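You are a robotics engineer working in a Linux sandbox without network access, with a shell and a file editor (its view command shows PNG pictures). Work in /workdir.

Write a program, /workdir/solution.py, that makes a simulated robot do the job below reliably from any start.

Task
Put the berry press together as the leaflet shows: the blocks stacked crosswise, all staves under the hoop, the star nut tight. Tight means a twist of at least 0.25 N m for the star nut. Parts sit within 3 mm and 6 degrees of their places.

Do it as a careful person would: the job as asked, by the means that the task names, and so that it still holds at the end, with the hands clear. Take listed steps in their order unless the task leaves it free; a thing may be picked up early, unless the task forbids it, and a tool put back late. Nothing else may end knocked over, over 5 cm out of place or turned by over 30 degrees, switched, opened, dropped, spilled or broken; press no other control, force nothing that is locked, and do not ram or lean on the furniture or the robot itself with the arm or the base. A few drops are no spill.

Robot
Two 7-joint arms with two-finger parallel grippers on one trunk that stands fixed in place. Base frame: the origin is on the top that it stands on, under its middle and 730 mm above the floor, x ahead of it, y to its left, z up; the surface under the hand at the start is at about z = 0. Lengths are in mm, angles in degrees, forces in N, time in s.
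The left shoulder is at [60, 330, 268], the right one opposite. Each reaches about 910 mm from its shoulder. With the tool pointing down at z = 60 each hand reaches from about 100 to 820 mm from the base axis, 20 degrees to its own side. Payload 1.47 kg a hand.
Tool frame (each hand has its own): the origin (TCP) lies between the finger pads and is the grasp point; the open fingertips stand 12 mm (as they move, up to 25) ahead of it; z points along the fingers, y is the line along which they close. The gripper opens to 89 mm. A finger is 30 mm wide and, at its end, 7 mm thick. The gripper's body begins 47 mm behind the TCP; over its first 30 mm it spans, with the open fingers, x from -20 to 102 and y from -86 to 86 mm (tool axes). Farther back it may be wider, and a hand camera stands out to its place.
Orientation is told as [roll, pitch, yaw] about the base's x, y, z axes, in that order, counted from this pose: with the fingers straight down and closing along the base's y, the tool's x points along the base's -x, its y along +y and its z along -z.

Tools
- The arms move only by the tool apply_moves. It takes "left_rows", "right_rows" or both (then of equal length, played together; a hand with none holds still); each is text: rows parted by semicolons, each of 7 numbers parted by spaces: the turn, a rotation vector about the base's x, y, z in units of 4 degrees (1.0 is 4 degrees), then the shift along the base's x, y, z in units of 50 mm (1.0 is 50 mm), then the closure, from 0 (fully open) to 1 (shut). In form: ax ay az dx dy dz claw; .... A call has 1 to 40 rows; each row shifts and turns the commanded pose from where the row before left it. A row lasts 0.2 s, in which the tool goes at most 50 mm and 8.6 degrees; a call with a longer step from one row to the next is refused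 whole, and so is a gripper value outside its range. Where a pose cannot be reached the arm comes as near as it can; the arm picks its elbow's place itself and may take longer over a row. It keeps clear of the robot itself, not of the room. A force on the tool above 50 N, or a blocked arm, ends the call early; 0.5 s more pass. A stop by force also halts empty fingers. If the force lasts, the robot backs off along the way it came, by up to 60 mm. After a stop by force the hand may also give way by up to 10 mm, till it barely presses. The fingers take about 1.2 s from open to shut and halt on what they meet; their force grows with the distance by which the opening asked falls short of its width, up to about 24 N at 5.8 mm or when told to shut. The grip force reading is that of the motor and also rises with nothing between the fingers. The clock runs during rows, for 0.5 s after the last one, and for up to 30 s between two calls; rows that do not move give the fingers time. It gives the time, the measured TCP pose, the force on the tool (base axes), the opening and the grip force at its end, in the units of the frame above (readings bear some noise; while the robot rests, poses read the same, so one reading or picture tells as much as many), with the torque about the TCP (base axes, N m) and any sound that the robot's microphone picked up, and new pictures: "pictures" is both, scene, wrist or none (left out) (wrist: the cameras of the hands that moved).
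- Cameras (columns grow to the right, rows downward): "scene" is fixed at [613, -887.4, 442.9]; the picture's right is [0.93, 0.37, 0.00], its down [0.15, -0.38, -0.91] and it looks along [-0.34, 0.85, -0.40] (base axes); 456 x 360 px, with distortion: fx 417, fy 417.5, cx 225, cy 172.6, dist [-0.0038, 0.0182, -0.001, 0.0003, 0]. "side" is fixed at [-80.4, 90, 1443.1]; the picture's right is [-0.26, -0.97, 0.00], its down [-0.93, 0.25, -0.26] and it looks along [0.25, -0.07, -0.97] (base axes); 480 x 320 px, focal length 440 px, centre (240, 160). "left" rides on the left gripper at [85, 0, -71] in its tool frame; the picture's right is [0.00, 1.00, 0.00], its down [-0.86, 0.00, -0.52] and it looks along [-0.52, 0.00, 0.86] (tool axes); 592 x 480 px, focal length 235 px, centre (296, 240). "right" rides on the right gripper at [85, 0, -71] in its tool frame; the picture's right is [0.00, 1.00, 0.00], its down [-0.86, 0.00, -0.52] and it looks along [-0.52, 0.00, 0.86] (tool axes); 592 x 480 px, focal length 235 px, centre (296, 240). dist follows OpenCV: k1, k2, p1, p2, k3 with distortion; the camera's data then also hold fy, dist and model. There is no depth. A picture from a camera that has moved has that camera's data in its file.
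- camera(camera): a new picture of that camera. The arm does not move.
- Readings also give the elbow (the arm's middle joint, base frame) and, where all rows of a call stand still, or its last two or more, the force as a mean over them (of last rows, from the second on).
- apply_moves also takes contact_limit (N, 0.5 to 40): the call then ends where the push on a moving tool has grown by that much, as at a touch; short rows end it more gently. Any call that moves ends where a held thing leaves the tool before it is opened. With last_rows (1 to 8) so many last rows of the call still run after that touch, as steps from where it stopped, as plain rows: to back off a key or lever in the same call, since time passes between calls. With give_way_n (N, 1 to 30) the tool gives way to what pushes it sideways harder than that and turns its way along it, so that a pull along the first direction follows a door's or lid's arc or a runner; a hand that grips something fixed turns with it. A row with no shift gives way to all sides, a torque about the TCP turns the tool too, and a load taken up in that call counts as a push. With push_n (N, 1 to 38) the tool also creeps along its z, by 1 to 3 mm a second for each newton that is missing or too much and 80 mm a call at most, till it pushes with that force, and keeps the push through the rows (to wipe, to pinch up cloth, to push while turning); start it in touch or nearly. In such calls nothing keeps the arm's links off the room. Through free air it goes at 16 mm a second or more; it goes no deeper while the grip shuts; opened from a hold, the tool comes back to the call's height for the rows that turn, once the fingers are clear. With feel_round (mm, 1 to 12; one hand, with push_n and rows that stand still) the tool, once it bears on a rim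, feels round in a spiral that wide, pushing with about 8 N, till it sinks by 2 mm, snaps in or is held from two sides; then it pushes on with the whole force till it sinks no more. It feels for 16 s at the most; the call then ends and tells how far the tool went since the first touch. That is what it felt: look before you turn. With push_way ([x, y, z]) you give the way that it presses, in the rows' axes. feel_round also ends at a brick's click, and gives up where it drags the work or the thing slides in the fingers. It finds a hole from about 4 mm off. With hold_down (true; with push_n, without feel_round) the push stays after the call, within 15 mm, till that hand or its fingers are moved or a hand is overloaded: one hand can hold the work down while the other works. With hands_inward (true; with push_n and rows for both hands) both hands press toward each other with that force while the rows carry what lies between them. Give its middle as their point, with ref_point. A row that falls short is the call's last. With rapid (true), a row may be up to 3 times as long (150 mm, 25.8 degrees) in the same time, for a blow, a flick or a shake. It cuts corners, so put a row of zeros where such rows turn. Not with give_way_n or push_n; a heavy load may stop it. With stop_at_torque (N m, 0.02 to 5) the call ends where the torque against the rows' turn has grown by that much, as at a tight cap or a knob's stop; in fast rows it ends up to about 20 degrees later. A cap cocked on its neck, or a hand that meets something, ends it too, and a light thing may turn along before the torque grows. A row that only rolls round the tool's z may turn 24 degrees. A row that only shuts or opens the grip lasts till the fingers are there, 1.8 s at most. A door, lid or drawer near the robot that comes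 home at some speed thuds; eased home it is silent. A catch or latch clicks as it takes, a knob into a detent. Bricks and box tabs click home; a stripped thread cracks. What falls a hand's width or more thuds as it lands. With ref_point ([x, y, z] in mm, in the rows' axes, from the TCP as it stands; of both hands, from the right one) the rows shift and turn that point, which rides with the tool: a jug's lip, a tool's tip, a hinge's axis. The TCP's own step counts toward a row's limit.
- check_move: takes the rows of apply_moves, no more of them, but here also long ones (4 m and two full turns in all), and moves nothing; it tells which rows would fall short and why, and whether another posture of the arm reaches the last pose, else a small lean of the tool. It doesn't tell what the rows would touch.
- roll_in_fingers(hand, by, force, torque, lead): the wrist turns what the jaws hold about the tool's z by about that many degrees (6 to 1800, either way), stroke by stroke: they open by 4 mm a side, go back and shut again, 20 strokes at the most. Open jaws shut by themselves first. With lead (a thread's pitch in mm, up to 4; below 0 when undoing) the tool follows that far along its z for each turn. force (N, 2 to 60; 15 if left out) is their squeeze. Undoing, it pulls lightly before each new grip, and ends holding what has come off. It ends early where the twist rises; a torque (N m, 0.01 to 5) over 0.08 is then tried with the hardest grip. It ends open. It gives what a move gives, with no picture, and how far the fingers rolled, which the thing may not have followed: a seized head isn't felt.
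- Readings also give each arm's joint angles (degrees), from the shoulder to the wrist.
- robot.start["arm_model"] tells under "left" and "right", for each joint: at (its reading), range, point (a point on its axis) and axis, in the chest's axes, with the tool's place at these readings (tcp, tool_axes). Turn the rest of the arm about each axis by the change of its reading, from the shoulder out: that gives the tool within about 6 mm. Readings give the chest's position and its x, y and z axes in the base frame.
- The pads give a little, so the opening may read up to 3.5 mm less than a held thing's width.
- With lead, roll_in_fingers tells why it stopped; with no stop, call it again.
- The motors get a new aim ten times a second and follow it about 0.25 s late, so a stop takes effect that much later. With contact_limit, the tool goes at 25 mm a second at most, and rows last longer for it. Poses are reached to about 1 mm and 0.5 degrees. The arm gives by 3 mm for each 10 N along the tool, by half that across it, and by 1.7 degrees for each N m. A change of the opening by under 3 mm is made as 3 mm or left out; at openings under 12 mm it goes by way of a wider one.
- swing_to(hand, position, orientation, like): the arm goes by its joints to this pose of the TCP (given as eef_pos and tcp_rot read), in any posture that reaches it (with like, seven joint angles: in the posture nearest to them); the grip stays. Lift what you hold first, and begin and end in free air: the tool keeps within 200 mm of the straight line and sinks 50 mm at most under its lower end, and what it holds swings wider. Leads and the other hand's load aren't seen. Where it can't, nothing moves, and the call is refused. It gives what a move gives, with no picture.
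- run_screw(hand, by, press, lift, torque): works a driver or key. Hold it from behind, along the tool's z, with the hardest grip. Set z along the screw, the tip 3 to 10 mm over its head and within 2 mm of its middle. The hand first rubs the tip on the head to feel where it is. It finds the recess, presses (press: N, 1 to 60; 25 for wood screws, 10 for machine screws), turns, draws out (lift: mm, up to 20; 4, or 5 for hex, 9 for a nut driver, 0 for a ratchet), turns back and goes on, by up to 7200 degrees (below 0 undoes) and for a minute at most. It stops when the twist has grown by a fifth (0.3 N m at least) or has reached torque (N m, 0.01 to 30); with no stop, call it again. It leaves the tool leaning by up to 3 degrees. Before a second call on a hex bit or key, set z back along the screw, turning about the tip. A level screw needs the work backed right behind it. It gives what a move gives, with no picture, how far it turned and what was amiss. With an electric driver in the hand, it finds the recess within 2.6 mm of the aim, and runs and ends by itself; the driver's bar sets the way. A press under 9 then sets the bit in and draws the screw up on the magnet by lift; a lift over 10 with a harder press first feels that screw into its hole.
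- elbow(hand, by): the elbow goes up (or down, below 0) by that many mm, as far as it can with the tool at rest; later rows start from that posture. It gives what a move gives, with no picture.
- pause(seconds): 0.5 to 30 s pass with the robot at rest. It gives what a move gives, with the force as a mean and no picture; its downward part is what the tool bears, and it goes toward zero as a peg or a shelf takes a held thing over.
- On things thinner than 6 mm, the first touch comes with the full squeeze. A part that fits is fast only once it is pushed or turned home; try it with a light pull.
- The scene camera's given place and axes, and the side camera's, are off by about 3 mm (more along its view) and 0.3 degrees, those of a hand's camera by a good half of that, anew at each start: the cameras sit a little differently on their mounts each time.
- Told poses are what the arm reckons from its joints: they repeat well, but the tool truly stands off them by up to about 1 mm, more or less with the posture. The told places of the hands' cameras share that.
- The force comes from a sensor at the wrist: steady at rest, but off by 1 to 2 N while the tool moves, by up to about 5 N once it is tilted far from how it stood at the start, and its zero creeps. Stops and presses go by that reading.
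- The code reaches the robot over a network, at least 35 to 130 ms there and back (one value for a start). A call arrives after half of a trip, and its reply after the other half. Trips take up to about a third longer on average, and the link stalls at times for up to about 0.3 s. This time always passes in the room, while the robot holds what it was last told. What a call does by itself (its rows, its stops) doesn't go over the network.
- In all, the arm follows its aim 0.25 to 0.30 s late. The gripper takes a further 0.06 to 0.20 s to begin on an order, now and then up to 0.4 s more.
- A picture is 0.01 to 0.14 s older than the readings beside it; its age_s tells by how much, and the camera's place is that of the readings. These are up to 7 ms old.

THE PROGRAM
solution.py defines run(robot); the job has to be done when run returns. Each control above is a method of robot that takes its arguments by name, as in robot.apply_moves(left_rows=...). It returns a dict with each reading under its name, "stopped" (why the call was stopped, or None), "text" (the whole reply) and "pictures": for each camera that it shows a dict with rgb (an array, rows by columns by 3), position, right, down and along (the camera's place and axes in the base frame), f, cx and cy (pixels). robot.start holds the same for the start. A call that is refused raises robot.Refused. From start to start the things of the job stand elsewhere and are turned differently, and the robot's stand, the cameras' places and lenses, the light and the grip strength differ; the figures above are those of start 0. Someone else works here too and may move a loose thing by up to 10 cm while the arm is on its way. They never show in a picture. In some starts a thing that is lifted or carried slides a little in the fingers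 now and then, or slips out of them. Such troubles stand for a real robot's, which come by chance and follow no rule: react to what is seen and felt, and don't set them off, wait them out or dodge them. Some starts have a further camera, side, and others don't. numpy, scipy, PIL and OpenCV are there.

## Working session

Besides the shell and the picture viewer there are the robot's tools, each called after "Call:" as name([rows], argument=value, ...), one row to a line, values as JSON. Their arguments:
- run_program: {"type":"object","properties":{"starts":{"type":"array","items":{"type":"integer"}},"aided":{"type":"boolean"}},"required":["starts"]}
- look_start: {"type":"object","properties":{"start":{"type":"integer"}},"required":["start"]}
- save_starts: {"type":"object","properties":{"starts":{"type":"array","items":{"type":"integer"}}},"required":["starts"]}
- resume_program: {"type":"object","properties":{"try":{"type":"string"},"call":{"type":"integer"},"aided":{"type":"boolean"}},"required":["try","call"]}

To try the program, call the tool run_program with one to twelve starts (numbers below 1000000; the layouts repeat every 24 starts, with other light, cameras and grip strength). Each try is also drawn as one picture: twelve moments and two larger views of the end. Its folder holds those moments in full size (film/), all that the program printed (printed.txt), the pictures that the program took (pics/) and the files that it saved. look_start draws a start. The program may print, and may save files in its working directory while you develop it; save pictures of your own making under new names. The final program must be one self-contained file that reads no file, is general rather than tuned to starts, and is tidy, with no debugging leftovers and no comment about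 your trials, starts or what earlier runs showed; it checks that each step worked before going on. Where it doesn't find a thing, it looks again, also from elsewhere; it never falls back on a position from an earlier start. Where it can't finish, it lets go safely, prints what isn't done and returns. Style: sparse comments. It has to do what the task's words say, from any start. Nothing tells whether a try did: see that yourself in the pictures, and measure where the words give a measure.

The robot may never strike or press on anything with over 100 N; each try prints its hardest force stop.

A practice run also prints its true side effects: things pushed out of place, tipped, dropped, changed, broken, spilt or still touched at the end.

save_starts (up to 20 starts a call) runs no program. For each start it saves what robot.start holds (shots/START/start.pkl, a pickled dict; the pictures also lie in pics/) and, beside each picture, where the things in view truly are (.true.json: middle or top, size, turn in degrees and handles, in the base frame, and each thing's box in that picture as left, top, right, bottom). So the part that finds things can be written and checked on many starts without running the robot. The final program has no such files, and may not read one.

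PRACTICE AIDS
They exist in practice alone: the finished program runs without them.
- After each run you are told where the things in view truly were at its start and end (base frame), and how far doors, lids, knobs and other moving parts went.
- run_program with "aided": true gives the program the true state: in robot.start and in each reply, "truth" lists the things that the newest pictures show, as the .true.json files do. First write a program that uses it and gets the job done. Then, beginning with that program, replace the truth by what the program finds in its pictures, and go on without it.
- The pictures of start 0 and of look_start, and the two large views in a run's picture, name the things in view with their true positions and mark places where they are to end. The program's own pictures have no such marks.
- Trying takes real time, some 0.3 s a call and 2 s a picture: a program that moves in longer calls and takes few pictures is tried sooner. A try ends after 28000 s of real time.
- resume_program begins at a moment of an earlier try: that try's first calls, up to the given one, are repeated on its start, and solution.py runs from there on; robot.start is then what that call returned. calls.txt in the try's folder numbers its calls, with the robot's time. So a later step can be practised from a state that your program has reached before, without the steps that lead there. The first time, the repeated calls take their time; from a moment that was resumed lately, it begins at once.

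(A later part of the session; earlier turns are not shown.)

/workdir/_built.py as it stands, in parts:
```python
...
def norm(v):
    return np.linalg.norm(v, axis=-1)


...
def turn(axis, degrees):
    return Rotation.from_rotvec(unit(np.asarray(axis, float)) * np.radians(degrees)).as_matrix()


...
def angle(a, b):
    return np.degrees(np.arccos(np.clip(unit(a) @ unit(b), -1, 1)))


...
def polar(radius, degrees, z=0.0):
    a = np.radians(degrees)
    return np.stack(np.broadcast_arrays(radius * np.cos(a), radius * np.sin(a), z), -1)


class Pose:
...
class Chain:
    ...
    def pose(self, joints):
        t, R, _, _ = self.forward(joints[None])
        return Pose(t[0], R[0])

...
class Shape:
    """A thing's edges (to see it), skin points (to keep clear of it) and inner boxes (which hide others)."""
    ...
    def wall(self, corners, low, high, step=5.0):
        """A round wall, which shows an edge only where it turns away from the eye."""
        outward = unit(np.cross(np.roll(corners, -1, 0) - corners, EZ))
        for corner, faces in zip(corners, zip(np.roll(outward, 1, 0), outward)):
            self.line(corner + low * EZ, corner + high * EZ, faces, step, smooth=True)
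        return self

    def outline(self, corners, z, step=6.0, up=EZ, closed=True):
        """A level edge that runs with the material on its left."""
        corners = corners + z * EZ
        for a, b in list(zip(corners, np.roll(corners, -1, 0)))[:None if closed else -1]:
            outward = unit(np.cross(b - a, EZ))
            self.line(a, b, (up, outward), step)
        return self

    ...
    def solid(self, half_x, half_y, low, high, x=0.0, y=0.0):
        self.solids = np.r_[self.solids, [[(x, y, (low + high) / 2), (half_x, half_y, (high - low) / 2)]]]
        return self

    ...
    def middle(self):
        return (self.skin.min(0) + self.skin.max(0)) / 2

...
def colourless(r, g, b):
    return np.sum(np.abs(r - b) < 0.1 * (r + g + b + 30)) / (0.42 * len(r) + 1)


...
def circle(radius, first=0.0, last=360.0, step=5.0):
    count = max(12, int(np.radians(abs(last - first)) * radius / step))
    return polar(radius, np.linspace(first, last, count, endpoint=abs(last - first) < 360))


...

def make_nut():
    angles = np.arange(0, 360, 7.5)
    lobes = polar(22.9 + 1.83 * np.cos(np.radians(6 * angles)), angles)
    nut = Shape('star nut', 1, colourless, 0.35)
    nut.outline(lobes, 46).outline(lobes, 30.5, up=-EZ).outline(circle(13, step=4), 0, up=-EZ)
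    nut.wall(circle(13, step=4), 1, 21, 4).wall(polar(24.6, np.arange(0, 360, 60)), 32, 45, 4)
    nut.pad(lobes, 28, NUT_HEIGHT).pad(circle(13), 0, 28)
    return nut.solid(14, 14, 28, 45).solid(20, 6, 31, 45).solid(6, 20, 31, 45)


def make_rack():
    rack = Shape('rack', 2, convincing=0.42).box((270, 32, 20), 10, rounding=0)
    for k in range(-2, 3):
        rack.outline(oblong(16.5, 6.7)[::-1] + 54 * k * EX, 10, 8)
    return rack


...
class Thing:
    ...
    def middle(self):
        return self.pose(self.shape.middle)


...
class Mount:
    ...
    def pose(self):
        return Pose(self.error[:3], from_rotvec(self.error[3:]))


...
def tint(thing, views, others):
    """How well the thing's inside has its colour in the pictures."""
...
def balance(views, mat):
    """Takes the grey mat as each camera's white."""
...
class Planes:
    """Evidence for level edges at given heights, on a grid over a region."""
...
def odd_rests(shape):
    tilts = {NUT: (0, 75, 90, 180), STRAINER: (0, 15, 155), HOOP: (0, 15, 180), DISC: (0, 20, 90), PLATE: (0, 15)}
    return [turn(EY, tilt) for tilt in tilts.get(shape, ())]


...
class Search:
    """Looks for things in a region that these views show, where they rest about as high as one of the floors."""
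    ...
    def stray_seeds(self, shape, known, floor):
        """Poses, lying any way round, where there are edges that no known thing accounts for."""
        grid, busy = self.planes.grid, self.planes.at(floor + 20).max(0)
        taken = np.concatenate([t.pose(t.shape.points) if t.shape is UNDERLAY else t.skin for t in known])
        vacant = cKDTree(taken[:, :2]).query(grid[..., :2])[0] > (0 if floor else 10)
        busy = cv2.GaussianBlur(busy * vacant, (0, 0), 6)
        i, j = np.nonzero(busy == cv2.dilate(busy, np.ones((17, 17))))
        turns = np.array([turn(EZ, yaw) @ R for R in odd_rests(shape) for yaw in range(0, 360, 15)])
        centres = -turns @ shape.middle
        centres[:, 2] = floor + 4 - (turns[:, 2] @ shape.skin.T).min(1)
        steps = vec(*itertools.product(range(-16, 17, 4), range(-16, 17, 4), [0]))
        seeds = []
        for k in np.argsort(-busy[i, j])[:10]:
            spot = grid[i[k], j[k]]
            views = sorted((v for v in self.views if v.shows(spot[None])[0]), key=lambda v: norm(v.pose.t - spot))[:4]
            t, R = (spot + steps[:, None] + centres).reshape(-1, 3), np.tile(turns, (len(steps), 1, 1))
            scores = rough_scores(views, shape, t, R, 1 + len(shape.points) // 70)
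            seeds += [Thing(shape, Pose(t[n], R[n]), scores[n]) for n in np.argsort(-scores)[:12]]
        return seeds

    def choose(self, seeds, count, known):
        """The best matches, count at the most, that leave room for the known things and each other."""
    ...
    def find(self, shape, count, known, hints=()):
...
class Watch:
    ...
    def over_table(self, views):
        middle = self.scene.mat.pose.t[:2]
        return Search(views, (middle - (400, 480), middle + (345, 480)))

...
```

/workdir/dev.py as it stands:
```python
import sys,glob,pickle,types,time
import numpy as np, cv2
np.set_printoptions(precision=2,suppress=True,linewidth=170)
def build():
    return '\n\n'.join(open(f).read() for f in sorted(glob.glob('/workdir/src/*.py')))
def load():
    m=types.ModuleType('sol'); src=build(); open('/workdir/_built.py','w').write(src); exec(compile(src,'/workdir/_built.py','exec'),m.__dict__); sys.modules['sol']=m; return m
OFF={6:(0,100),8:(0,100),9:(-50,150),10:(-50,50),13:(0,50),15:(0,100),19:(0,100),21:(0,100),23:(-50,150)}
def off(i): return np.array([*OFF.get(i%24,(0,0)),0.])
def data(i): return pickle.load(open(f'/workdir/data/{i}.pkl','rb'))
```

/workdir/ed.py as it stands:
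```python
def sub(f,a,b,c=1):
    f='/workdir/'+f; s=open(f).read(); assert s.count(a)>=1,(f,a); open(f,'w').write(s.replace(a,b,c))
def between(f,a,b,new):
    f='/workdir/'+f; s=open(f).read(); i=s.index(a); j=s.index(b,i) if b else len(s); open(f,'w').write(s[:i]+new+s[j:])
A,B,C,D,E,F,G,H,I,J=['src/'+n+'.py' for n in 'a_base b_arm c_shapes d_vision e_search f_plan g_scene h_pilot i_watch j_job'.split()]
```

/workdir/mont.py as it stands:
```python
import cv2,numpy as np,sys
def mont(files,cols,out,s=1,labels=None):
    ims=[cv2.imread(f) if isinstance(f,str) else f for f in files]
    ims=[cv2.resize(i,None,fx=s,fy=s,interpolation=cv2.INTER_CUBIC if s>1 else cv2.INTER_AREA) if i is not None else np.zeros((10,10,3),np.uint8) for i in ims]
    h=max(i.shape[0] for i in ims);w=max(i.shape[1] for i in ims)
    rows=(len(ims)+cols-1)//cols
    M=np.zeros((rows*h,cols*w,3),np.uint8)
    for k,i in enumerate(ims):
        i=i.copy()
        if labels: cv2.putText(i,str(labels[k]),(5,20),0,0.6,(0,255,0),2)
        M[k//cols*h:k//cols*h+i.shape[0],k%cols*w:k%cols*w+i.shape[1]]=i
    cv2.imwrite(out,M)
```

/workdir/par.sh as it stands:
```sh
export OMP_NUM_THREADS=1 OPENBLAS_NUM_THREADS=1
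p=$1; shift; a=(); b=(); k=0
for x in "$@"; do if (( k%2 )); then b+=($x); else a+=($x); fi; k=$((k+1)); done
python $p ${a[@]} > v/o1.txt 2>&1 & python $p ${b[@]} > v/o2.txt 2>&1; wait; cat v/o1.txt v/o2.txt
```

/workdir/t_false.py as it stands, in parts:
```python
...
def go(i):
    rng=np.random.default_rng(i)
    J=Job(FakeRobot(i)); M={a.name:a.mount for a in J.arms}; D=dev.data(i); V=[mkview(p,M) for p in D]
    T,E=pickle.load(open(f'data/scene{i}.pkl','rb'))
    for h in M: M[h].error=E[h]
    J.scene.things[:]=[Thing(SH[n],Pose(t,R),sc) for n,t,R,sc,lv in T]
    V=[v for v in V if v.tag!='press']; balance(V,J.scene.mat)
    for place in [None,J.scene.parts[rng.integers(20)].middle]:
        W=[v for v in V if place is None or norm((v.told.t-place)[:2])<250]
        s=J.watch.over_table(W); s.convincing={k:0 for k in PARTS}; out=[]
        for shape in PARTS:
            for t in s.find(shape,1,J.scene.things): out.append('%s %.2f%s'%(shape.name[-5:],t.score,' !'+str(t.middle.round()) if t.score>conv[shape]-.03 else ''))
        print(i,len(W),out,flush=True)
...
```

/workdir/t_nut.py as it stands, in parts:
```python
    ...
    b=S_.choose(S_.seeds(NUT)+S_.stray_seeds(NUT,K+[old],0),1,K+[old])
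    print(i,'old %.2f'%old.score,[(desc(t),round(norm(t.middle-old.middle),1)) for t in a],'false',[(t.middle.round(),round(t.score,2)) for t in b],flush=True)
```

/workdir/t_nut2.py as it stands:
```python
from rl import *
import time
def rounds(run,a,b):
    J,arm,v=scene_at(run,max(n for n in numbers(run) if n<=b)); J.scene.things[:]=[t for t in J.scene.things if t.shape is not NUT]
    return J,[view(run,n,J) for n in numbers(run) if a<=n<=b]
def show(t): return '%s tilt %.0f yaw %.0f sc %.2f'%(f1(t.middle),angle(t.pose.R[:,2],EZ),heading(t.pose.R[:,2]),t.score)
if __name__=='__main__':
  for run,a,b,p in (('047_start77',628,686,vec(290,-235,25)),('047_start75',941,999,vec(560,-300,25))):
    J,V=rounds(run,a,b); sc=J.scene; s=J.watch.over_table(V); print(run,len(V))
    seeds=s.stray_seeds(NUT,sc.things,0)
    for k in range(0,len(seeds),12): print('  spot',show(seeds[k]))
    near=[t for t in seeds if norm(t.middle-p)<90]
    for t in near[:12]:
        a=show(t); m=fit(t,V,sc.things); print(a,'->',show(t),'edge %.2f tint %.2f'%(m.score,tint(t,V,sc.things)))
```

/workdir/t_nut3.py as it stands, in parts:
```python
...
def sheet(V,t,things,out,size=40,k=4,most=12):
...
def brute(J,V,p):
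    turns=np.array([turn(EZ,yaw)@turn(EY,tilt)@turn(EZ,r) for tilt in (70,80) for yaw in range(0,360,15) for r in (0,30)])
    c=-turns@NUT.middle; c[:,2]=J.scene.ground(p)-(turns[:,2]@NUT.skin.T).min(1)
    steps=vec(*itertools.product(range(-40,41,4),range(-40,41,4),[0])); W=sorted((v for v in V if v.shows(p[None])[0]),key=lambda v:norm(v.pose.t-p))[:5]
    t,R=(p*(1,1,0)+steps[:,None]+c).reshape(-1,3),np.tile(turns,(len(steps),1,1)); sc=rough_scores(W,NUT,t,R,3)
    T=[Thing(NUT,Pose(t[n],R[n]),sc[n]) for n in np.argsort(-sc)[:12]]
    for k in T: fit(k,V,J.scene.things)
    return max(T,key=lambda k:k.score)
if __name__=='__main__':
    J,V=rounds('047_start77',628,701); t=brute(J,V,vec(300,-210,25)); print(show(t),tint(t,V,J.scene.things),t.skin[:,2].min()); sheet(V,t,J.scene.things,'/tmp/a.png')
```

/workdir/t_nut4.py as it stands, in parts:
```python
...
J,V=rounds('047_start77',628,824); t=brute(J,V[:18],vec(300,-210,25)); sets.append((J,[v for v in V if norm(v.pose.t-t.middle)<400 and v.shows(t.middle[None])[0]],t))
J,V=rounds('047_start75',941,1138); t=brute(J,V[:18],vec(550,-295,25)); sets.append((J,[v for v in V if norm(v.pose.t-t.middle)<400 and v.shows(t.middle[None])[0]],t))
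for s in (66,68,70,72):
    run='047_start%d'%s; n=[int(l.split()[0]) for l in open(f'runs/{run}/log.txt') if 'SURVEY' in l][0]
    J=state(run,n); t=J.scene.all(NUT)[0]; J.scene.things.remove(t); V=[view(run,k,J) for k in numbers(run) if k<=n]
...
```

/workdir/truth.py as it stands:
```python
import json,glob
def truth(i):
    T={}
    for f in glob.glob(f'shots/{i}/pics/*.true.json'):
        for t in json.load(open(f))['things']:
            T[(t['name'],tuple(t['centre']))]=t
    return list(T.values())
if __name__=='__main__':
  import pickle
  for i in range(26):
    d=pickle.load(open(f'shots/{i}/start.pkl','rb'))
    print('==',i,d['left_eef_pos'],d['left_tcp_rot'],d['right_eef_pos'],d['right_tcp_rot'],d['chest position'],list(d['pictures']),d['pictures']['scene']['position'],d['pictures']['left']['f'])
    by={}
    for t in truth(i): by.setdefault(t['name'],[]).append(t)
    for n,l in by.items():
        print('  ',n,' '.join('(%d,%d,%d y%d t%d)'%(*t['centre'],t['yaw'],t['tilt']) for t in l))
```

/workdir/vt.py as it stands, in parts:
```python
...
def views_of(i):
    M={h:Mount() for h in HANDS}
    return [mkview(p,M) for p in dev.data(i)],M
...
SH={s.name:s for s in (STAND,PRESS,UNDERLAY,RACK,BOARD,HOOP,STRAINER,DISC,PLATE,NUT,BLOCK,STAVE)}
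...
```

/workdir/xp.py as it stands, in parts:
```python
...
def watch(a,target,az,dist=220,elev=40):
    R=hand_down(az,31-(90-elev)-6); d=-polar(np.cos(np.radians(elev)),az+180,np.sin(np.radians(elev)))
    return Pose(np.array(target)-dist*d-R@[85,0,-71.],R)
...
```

View /tmp/a.png

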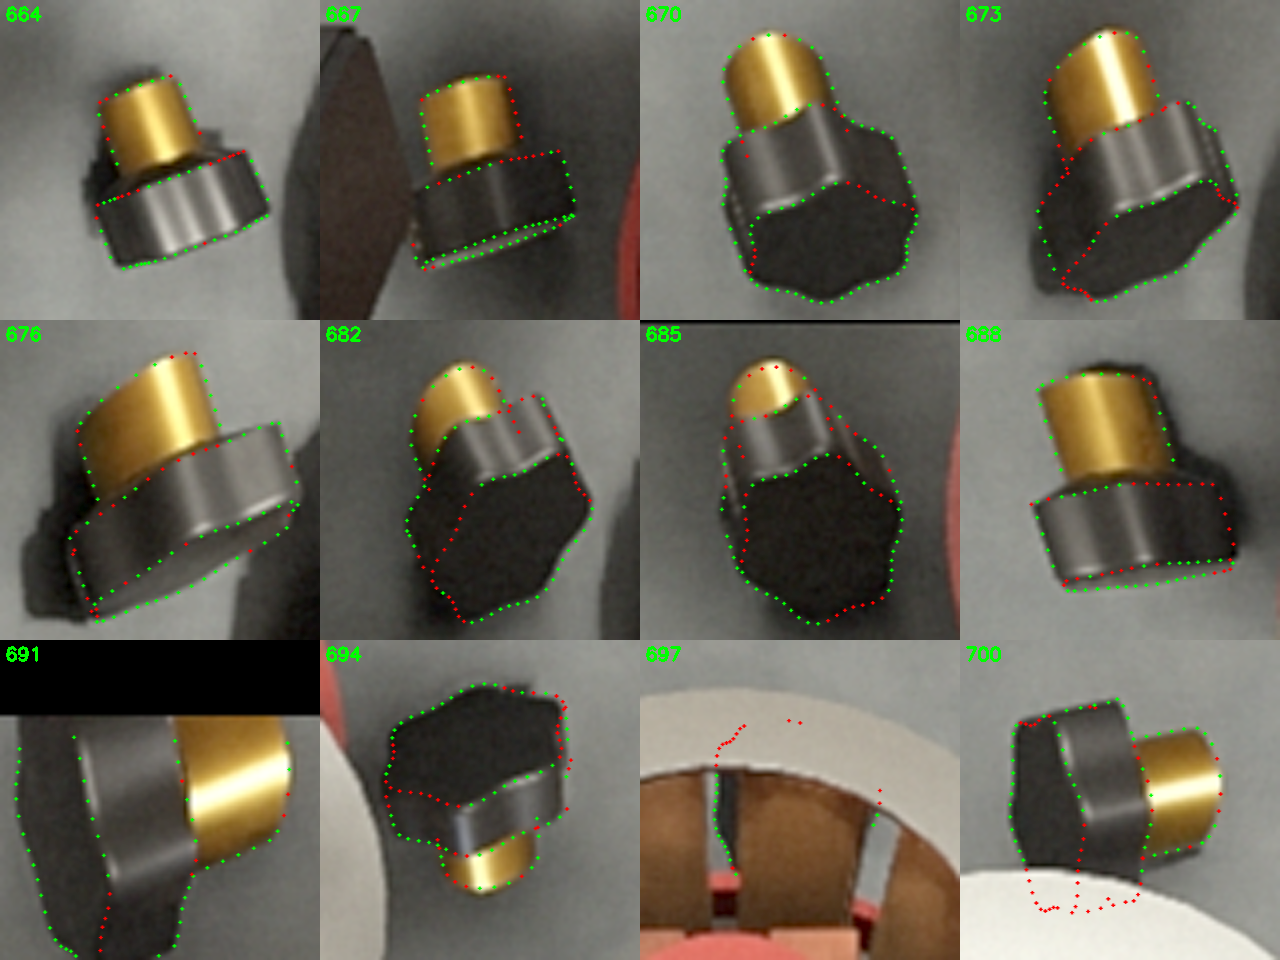

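```bash
cd /workdir && python - <<'EOF'
from ed import *
between(C,"def make_nut():","def make_rack","""def make_nut():
    angles = np.arange(0, 360, 7.5)
    lobes, rim = (polar(radius + 1.88 * np.cos(np.radians(6 * angles)), angles) for radius in (22.9, 23.8))
    nut, barrel = Shape('star nut', 1, colourless, 0.38), circle(13.9, step=4)
    nut.outline(lobes, 46.5).outline(rim, 27.1, up=-EZ).outline(barrel, -1.2, up=-EZ)
    nut.wall(barrel, 0, 20, 4).wall(polar(25.7, np.arange(0, 360, 60)), 28.5, 44.5, 4)
    nut.pad(lobes, 28, NUT_HEIGHT).pad(circle(13), 0, 28)
    return nut.solid(14, 14, 28, 45).solid(20, 6, 29, 45).solid(6, 20, 29, 45)


""")
sub(E,"""    return [turn(EY, tilt) for tilt in tilts.get(shape, ())]
""","""    rolls = (0, 30) if shape is NUT else (0,)
    return [turn(EY, tilt) @ turn(EZ, roll) for tilt in tilts.get(shape, ()) for roll in rolls]
""")
sub(E,'''"""Poses, lying any way round, where there are edges that no known thing accounts for."""
        grid, busy = self.planes.grid, self.planes.at(floor + 20).max(0)
''','''"""Poses, lying any way round, where edges of all directions gather that no known thing accounts for."""
        grid, width = self.planes.grid, 0.55 * shape.radius / Planes.CELL
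''')
sub(E,"""        busy = cv2.GaussianBlur(busy * vacant, (0, 0), 6)
""","""        busy = np.min([cv2.GaussianBlur(edges * vacant, (0, 0), width) for edges in self.planes.at(floor + 20)], 0)
""")
EOF
cat > t_tmp.py <<'EOF'
from t_nut3 import *
for run,a0,p in (('047_start77',628,vec(313,-219,27)),('047_start75',941,vec(548,-295,21))):
    L=[int(l.split()[0]) for l in open(f'runs/{run}/log.txt') if ' FIND ' in l and int(l.split()[0])>=a0-2][:3]
    for a in L:
        J,V=rounds(run,a,a+62); sc=J.scene; s=J.watch.over_table(V); t0=time.time()
        seeds=s.stray_seeds(NUT,sc.things,0)
        rank=[k for k in range(0,len(seeds),12) if norm(seeds[k].middle-p)<25]
        F=s.find(NUT,1,sc.things)
        print(run,a,len(V),'rank',[k//12 for k in rank],[show(t)+' tint %.2f'%tint(t,V,sc.things) for t in F],'%.1fs'%(time.time()-t0))
t=brute(J,V,p); print(show(t)); sheet(V,t,sc.things,'/tmp/a.png',most=8)
EOF
cp t_tmp.py t_nut5.py; OMP_NUM_THREADS=1 python t_nut5.py
```

```text
047_start77 627 19 rank [3, 5] ['(314.0 -218.6 27.3) tilt 74 yaw 20 sc 0.60 tint 1.00'] 8.9s
047_start77 824 21 rank [0] ['(314.3 -218.6 26.5) tilt 74 yaw 20 sc 0.56 tint 1.00'] 8.5s
047_start77 1019 21 rank [6, 8] ['(313.6 -218.6 27.1) tilt 74 yaw 20 sc 0.49 tint 1.00'] 8.5s
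047_start75 940 19 rank [0] ['(549.4 -294.9 20.4) tilt 90 yaw 11 sc 0.51 tint 0.85'] 8.7s
047_start75 1138 21 rank [1] ['(549.2 -294.7 21.4) tilt 88 yaw 13 sc 0.39 tint 0.74'] 8.8s
047_start75 1333 21 rank [2] ['(549.7 -295.4 20.5) tilt 88 yaw 12 sc 0.48 tint 0.82'] 8.8s
(549.6 -295.5 20.4) tilt 89 yaw 11 sc 0.50
```

View /tmp/a.png

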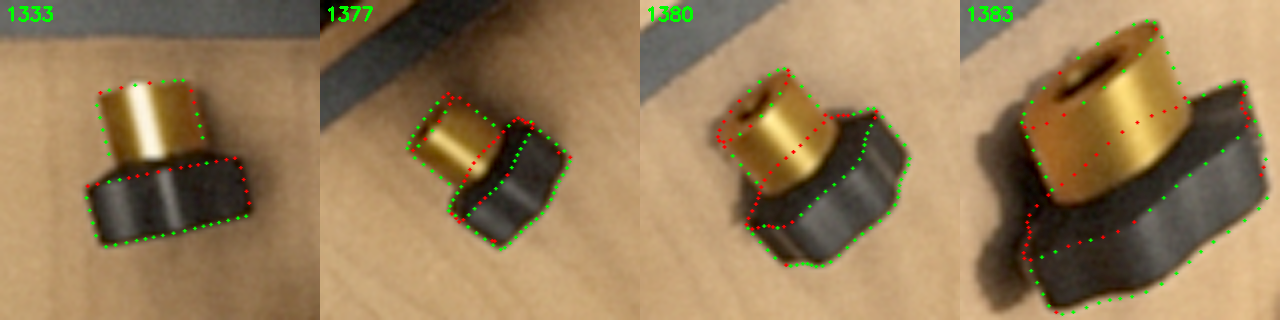

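```bash
cd /workdir && python - <<'EOF'
from ed import *
sub(C,"return nut.solid(14, 14, 28, 45)","return nut.solid(9, 9, 0, 28).solid(14, 14, 28, 45)")
sub(C,"(0.42 * len(r) + 1)","(0.35 * len(r) + 1)")
sub(E,"for k in np.argsort(-busy[i, j])[:10]:","for k in np.argsort(-busy[i, j])[:15]:")
EOF
cat > t_nut6.py <<'EOF'
from vt import *
import sys
for i in map(int,sys.argv[1:]):
    V,M=views_of(i); L,E=pickle.load(open(f'data/scene{i}.pkl','rb'))
    for h in M: M[h].error=E[h]
    K=[Thing(SH[n],Pose(t,R),s) for n,t,R,s,lv in L]; V=[v for v in V if v.tag!='press']
    mat=[k for k in K if k.shape is UNDERLAY][0]; balance(V,mat); m=mat.pose.t[:2]
    old=[k for k in K if k.shape is NUT][0]; s=Search(V,(m-(400,480),m+(345,480)),convincing={NUT:0.2})
    T=s.find(NUT,1,[k for k in K if k is not old]); 
    F=s.choose(s.seeds(NUT),1,K)+s.choose(s.stray_seeds(NUT,K,0),1,K)
    print(i,'old %.2f'%old.score,['true %.2f d%.1f z%.1f t%.0f'%(t.score,norm(t.middle-old.middle),t.pose.t[2],angle(t.pose.R[:,2],EZ)) for t in T],['false %.2f %s'%(t.score,t.middle.round()) for t in F],flush=True)
EOF
./par.sh t_nut6.py $(seq 0 23)
```

```text
0 old 0.42 ['true 0.70 d1.0 z8.0 t2'] ['false 0.21 [576. -14.  27.]']
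2 old 0.53 ['true 0.62 d1.3 z8.6 t1'] ['false 0.22 [568. -94.  28.]']
4 old 0.43 ['true 0.60 d1.1 z8.6 t1'] ['false 0.34 [536. 119.  31.]']
6 old 0.44 ['true 0.61 d0.5 z8.3 t1'] ['false 0.21 [ 473. -454.   27.]']
8 old 0.46 ['true 0.67 d0.6 z8.1 t1'] ['false 0.27 [ 475. -458.   27.]']
10 old 0.48 ['true 0.61 d0.8 z8.3 t1'] ['false 0.24 [ 598. -456.   25.]']
12 old 0.50 ['true 0.68 d1.3 z8.5 t0'] ['false 0.25 [530. 371.  24.]']
14 old 0.43 ['true 0.69 d1.3 z8.7 t1'] ['false 0.31 [ 577. -186.   30.]']
16 old 0.51 ['true 0.68 d1.1 z8.6 t1'] ['false 0.32 [567. -14.  28.]']
18 old 0.53 ['true 0.70 d1.0 z8.7 t1'] ['false 0.33 [565.  20.  28.]']
20 old 0.53 ['true 0.67 d0.6 z8.2 t1'] ['false 0.36 [556.  93.  25.]']
22 old 0.42 ['true 0.60 d1.6 z8.7 t1'] ['false 0.20 [386.  35.  27.]', 'false 0.26 [561. 414.  26.]']
1 old 0.48 ['true 0.63 d0.8 z8.3 t1'] ['false 0.27 [ 564. -101.   26.]']
3 old 0.45 ['true 0.21 d9.8 z3.4 t3'] ['false 0.36 [ 561. -163.   30.]']
5 old 0.45 ['true 0.65 d1.4 z8.6 t1'] ['false 0.28 [566. -21.  28.]']
7 old 0.52 ['true 0.68 d0.9 z8.7 t1'] ['false 0.30 [ 574. -212.   27.]']
9 old 0.45 ['true 0.61 d0.8 z7.9 t2'] ['false 0.25 [ 572. -370.   25.]']
11 old 0.49 ['true 0.66 d1.6 z9.0 t1'] ['false 0.28 [ 132. -351.   28.]']
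13 old 0.49 ['true 0.68 d1.3 z8.3 t1'] ['false 0.31 [ 542. -197.   28.]']
15 old 0.59 ['true 0.67 d0.6 z8.3 t1'] ['false 0.31 [512. 173.  34.]']
17 old 0.37 ['true 0.56 d1.3 z8.6 t1'] ['false 0.29 [556. 113.  30.]']
19 old 0.46 ['true 0.60 d1.3 z8.8 t1'] ['false 0.26 [554. 183.  31.]']
21 old 0.52 ['true 0.72 d0.7 z8.2 t1'] ['false 0.36 [211. 503.  29.]']
23 old 0.49 ['true 0.64 d1.0 z8.1 t1'] ['false 0.33 [ 464. -202.   26.]']
```

```bash
cd /workdir && wc -l src/*.py && cat solution.py && cat harness.py
```

```text
   110 src/a_base.py
   199 src/b_arm.py
   211 src/c_shapes.py
   293 src/d_vision.py
   256 src/e_search.py
   454 src/f_plan.py
   107 src/g_scene.py
    77 src/h_pilot.py
   288 src/i_watch.py
   330 src/j_job.py
  2325 total
exec(open('/workdir/harness.py').read())
ST['limit']=12; ST['back']=4
def plan(r):
    return {19:r.uniform(0,.8)} if int(os.getcwd()[-1])%2 else {}
inject(plan)
def run(robot): main(robot)
import os
os.environ.setdefault('OMP_NUM_THREADS','1')
import sys; sys.path.insert(0,'/workdir')
import dev,pickle,cv2,time,traceback,functools,numpy as np
cv2.setNumThreads(1)
S=dev.load(); globals().update({k:v for k,v in S.__dict__.items() if not k.startswith('__')})
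open('built.py','w').write(dev.build())
LOG=open('log.txt','w'); T0=time.time(); ST=dict(n=0,t=0,truth={},pic=0,rt=0,job=None,view=None)
os.makedirs('ov',exist_ok=True)
def log(*a): print('%4d %5.0f %4.0f'%(ST['n'],ST['t'],time.time()-T0),*a,file=LOG,flush=True)
NAME={'round strainer':STRAINER,'half pressing plate':PLATE,'press block':BLOCK,'red thrust disc':DISC,'basket stave':STAVE}
def f1(v): return '('+' '.join('%.1f'%x for x in np.ravel(v))+')'
def desc(t):
    R=t.pose.R; return '%s %s y%.1f t%.1f sc%.2f%s'%(t.shape.name,f1(t.middle),heading(R[:,0]),angle(R[:,2],EZ),t.score,'L' if t.level else '')
def err(t):
    L=[k for k in ST['truth'] if NAME.get(k['name']) is t.shape]
    if not L: return ''
    k=min(L,key=lambda k:norm(np.array(k['centre'])-t.middle)); e=t.middle-k['centre']
    if norm(e)>25: return ''
    return 'ERR%s true y%s t%s'%(f1(e),k['yaw'],k['tilt'])
class Proxy:
    def __init__(s,r): s.r=r; s.start=r.start; s.Refused=r.Refused
    def __getattr__(s,name):
        f=getattr(s.r,name)
        def call(**k):
            t=time.time(); ST['n']+=1
            try: r=f(**k)
            except s.r.Refused as e:
                log('   REFUSED',name,str(e)[:200]); raise
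            ST['rt']+=time.time()-t; ST['t']=r.get('time',ST['t'])
            if name=='camera': ST['truth']=r.get('truth',[])
            hand=k.get('hand') or k.get('camera') or ('left' if 'left_rows' in k else 'right')
            if name=='check_move':
                if 'every row is in reach' not in r['text']: log('   CHECK',r['text'][:300])
            elif name!='camera':
                log('      .',name[:5],hand[0],f1(r[hand+'_eef_pos']),f1(r[hand+'_tcp_rot']),'F',f1(r[hand+'_wrist_force']),'op',r[hand+'_opening'],'j7 %.0f'%r[hand+'_joint angles'][6],(r.get('stopped') or '').replace('the force on the tool changed by as much as was asked','TOUCH').split('; the commanded')[0][:160])
                snd=[v for kk,v in r.items() if 'sound' in kk or 'heard' in kk]
                if snd: log('   SOUND',snd)
            return r
        return call
COL={'stave':(0,255,0),'block':(255,255,0),'base':(0,255,255)}
def overlay(view,tag,things=None):
    allt=ST['job'].scene.things; s=2
    im=cv2.resize(view.rgb[...,::-1],None,fx=s,fy=s,interpolation=cv2.INTER_CUBIC)
    for t in things or allt:
        if not len(t.shape.points): continue
        m=Match(t,[view],allt)
        for u,v in view.project(t.pose(t.shape.points[m.index])):
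            cv2.circle(im,(int(((u+.5)*s-.5)*16),int(((v+.5)*s-.5)*16)),16,COL.get(t.shape.name,(255,0,255)),-1,cv2.LINE_AA,4)
    cv2.imwrite('ov/%04d_%s.jpg'%(view.n,tag),im,[1,88])
def dump(tag):
    J=ST['job']
    d=dict(things=[(t.shape.name,t.pose.t,t.pose.R,t.score,t.level,t.moves,[(i,j) for i,st in enumerate(STAGES) for j,q in enumerate(st.seats) if q is t.seat]) for t in J.scene.things],
        arms=[dict(error=a.mount.error.copy(),white=a.mount.white,claw=a.claw,aim=(a.aim.t,a.aim.R),load=J.scene.things.index(a.load) if a.load in J.scene.things else None,hold=a.hold and (a.hold.t,a.hold.R),width=a.width) for a in J.arms],start={k:v for k,v in J.robot.start.items() if k!='pictures'})
    pickle.dump(d,open('ov/%04d_%s.state'%(ST['n'],tag),'wb'))
def wrap(cls,name,before=None,after=None):
    raw=cls.__dict__[name]; static=isinstance(raw,staticmethod); f=raw.__func__ if static else raw
    def g(*a,**k):
        c=before(*a,**k) if before else None
        try: r=f(*a,**k)
        except Trouble as e:
            if after: after(c,e,*a,**k)
            raise
        if after: after(c,r,*a,**k)
        return r
    setattr(cls,name,staticmethod(g) if static else g)
def a_look(c,v,arm):
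    v.n=ST['n']; ST['view']=v
    pickle.dump(dict(jpg=cv2.imencode('.png',v.rgb)[1],told=(v.told.t,v.told.R),f=v.f,centre=v.centre,tool=(v.tool.t,v.tool.R),opening=arm.opening,hand=arm.name,error=arm.mount.error.copy(),white=arm.mount.white,truth=ST['truth'],hold=arm.load and (arm.load.shape.name,arm.hold.t,arm.hold.R,arm.taken.hand.R),things=[(t.shape.name,t.pose.t,t.pose.R,t.level,bool(t.seat)) for t in ST['job'].scene.things]),open('ov/%04d.view'%v.n,'wb'))
wrap(Arm,'look',after=a_look)
def a_survey(c,r,w,*a,**k):
    log('SURVEY',r or '',[f1(a.mount.error*[1,1,1,10,10,10]) for a in w.arms],'missing',[(s.name,w.scene.missing(s)) for s in (RACK,BOARD,*PARTS) if w.scene.missing(s)])
    for t in w.scene.things[1:]:
        if t not in c: log('    ',desc(t),err(t))
wrap(Watch,'survey',lambda w:[],a_survey)
wrap(Watch,'find_missing',lambda w,*a,**k:(log('FIND',a[1:],ROUNDS.index(a[0][0])),list(w.scene.things))[1],a_survey)
def a_gone(c,r,w,things,views,*a):
    if r: log('  GONE',[desc(t) for t in r]); overlay(views[-1],'gone')
wrap(Watch,'gone',after=a_gone)
def a_refine(c,r,w,t,views):
    log('   refine',desc(t),'moved',f1(t.pose.t-c.t),'%.1f'%c.gap(t.pose)[1],err(t),r or ''); overlay(views[-1],'refine',[t])
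wrap(Watch,'refine',lambda w,t,v:t.pose,a_refine)
wrap(Watch,'review',lambda w,t,v:t.pose,a_refine)
wrap(Watch,'audit',lambda w,v:log('AUDIT',len(v)),lambda c,r,w,v:[log('    ',desc(t),'seat' if t.seat else 'LOOSE',err(t),r or '') for t in w.scene.parts if norm((t.middle-w.scene.press.pose.t)[:2])<110 and not t.seat])
def a_press(c,r,w,views): log('   press moved',f1(w.scene.press.pose.t-c.t),'%.2f'%c.gap(w.scene.press.pose)[1],r if isinstance(r,Exception) else f1(np.r_[r.t,rotvec(r.R)]))
wrap(Watch,'refine_press',lambda w,v:w.scene.press.pose,a_press)
def a_load(c,r,w,arm,view):
    d=arm.hold@c.inv(); t=arm.load
    log('   load',desc(t),'in hand',f1(arm.hold(t.shape.middle)-c(t.shape.middle)),f1(rotvec(d.R)),err(t)); overlay(view,'load',[t,w.scene.press])
wrap(Watch,'follow_load',lambda w,arm,v:arm.hold,a_load)
def a_plan(c,m,j,st):
    if isinstance(m,Exception): return log('PLAN failed',st.name,m)
    if isinstance(m,Drag): return log('PLAN drag %.1fs'%(time.time()-c),desc(m.thing),m.arm.name,f1(m.goal.t),'gap %.1f'%m.pick.gap)
    if isinstance(m,Shove): return log('PLAN shove ASIDE %.1fs'%(time.time()-c),desc(m.thing),m.arm.name,f1(m.by),'gap %.1f'%m.pick.gap)
    log('PLAN',st.name,'%.1fs'%(time.time()-c),desc(m.thing),m.arm.name,'final' if isinstance(m.put.pose,Goal) else 'ASIDE','to',f1(m.put.pose.t),'gap %.1f %.1f'%(m.pick.gap,m.put.gap),'cost %.1f %.1f %.1f'%(m.pick.cost,m.pick.grasp.cost,m.put.cost),'w',m.pick.grasp.width,'op',m.pick.opening,m.put.opening,'tilt %d %d'%(angle(m.pick.hand.R[:,2],-EZ),angle(m.put.hand.R[:,2],-EZ)))
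wrap(Job,'plan',lambda j,st:(dump('plan'),time.time())[1],a_plan)
def a_lower(c,r,j,arm,target,stage): log('  LOWER',r or '','calls',ST['n']-c[0],'height %.1f'%(arm.load.pose.t[2]-target.t[2]),'side',f1((arm.aim.t-c[1])[:2]))
wrap(Job,'lower',lambda j,arm,*a:(ST['n'],arm.aim.t),a_lower)
def a_check(c,r,j,arm,t,seat):
    log('  CHECK',desc(t),'seated' if t.seat else 'NOT SEATED' if seat else 'aside',f1(misfit(t,j.scene.press.pose@seat)) if seat else '',err(t),r or '')
wrap(Job,'check',after=a_check)
class Abort(Exception): pass
def b_step(j,st):
    n=sum(bool(t.seat) for t in j.scene.parts); ST['best']=max(ST.get('best',0),n); ST.setdefault('cnt',collections.Counter())[n]+=1
    if n<ST['best']-ST.get('back',2) or ST['cnt'][n]>ST.get('limit',9) or n>=ST.get('upto',99): raise Abort('%d seated, best %d'%(n,ST['best']))
wrap(Job,'step',b_step,lambda c,r,*a:r and log('TROUBLE',r))
wrap(Job,'recover',after=lambda c,r,*a:r and log('TROUBLE in recover',r))
wrap(Planner,'put_down',lambda p,arm,goals:log('  REPLAN put',len(goals)))
def b_roll(*a,**k):
    if ST.get('noroll'): raise Abort('nut engaged')
wrap(Arm,'roll',b_roll)
wrap(Job,'feel_top',after=lambda c,r,*a:log('  NUT TOP',r))
AIM=open('aim.txt','w')
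wrap(Arm,'move',after=lambda c,r,a,*p,**k:print(ST['n'],a.name,int(r is True),int('contact_limit' in k),int(bool(a.load)),*np.round(np.r_[a.aim.t,a.pose.t-a.aim.t,rotvec(a.pose.R@a.aim.R.T)],2),file=AIM,flush=True))
wrap(Job,'trim',lambda j,arm,t:(ST['n'],arm.load.pose.t-t.t),lambda c,r,j,arm,t:log('  TRIM',ST['n']-c[0],f1(c[1]),f1(arm.load.pose.t-t.t)))
init=Job.__init__
def init2(s,r): init(s,r); ST['job']=s
Job.__init__=init2
SH={s.name:s for s in (STAND,PRESS,UNDERLAY,RACK,BOARD,HOOP,STRAINER,DISC,PLATE,NUT,BLOCK,STAVE)}
def restore(J,d):
    J.scene.things[:]=[]
    for n,t,R,sc,lv,mv,seat in d['things']:
        k=Thing(SH[n],Pose(t,Rotation.from_matrix(R).as_matrix()),sc); k.level,k.moves=lv,mv; k.seat=STAGES[seat[0][0]].seats[seat[0][1]] if seat else None; J.scene.things.append(k)
    J.scene.shift_press(J.scene.press.pose)
    for k in J.scene.things:
        if k.seat and 'snap' in ST: k.pose=J.scene.press.pose@k.seat
    for a,e in zip(J.arms,d['arms']):
        a.mount.error,a.mount.white,a.claw,a.aim,a.width=e['error'],e['white'],e['claw'],Pose(*e['aim']),e['width']
        a.aim=a.pose if max(a.aim.gap(a.pose))>3 else a.aim
        if e['load'] is not None: a.load,a.hold=J.scene.things[e['load']],Pose(*e['hold'])
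def main(robot,state=None):
    robot=Proxy(robot)
    if state:
        d=pickle.load(open(state,'rb')); robot.start={**d['start'],**robot.start}; ST['n']=int(os.path.basename(state)[:4])
        Watch.survey=lambda w:restore(ST['job'],d)
    try: S.run(robot)
    except Abort as e:
        log('ABORT',e); print('ABORT',e)
    except Exception:
        log('CRASH',traceback.format_exc()); print('CRASH')
    log('END','undone',[s.name for s in ST['job'].scene.undone()],'robot time %.0f'%ST['rt'])
def inject(plan,seed=0):
    """plan: {seated count: share of the descent}: the load is let go over the press"""
    import re
    rng=np.random.default_rng(seed+int(re.search(r'start(\d+)',os.getcwd()).group(1)))
    plan=dict(plan(rng)); log('INJECT plan',plan); old=Job.line_up
    def line_up(j,arm,way,stage):
        n=sum(bool(t.seat) for t in j.scene.parts)
        if stage is not ASIDE and n in plan:
            share=plan.pop(n); thing=arm.load
            hover=way.hand.shifted(EZ*(stage.hover-stage.drop))
            arm.move(arm.aim.toward(hover,share),contact_limit=8)
            log('INJECT drop',thing.shape.name,'share %.2f'%share,f1(thing.middle))
            arm.grip(min(89,arm.opening+4)); arm.move(rest=3); arm.grip(0)
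            if arm.empty:
                j.doubts.append([thing,j.scene.press]); raise Trouble('injected drop')
        return old(j,arm,way,stage)
    Job.line_up=line_up
```

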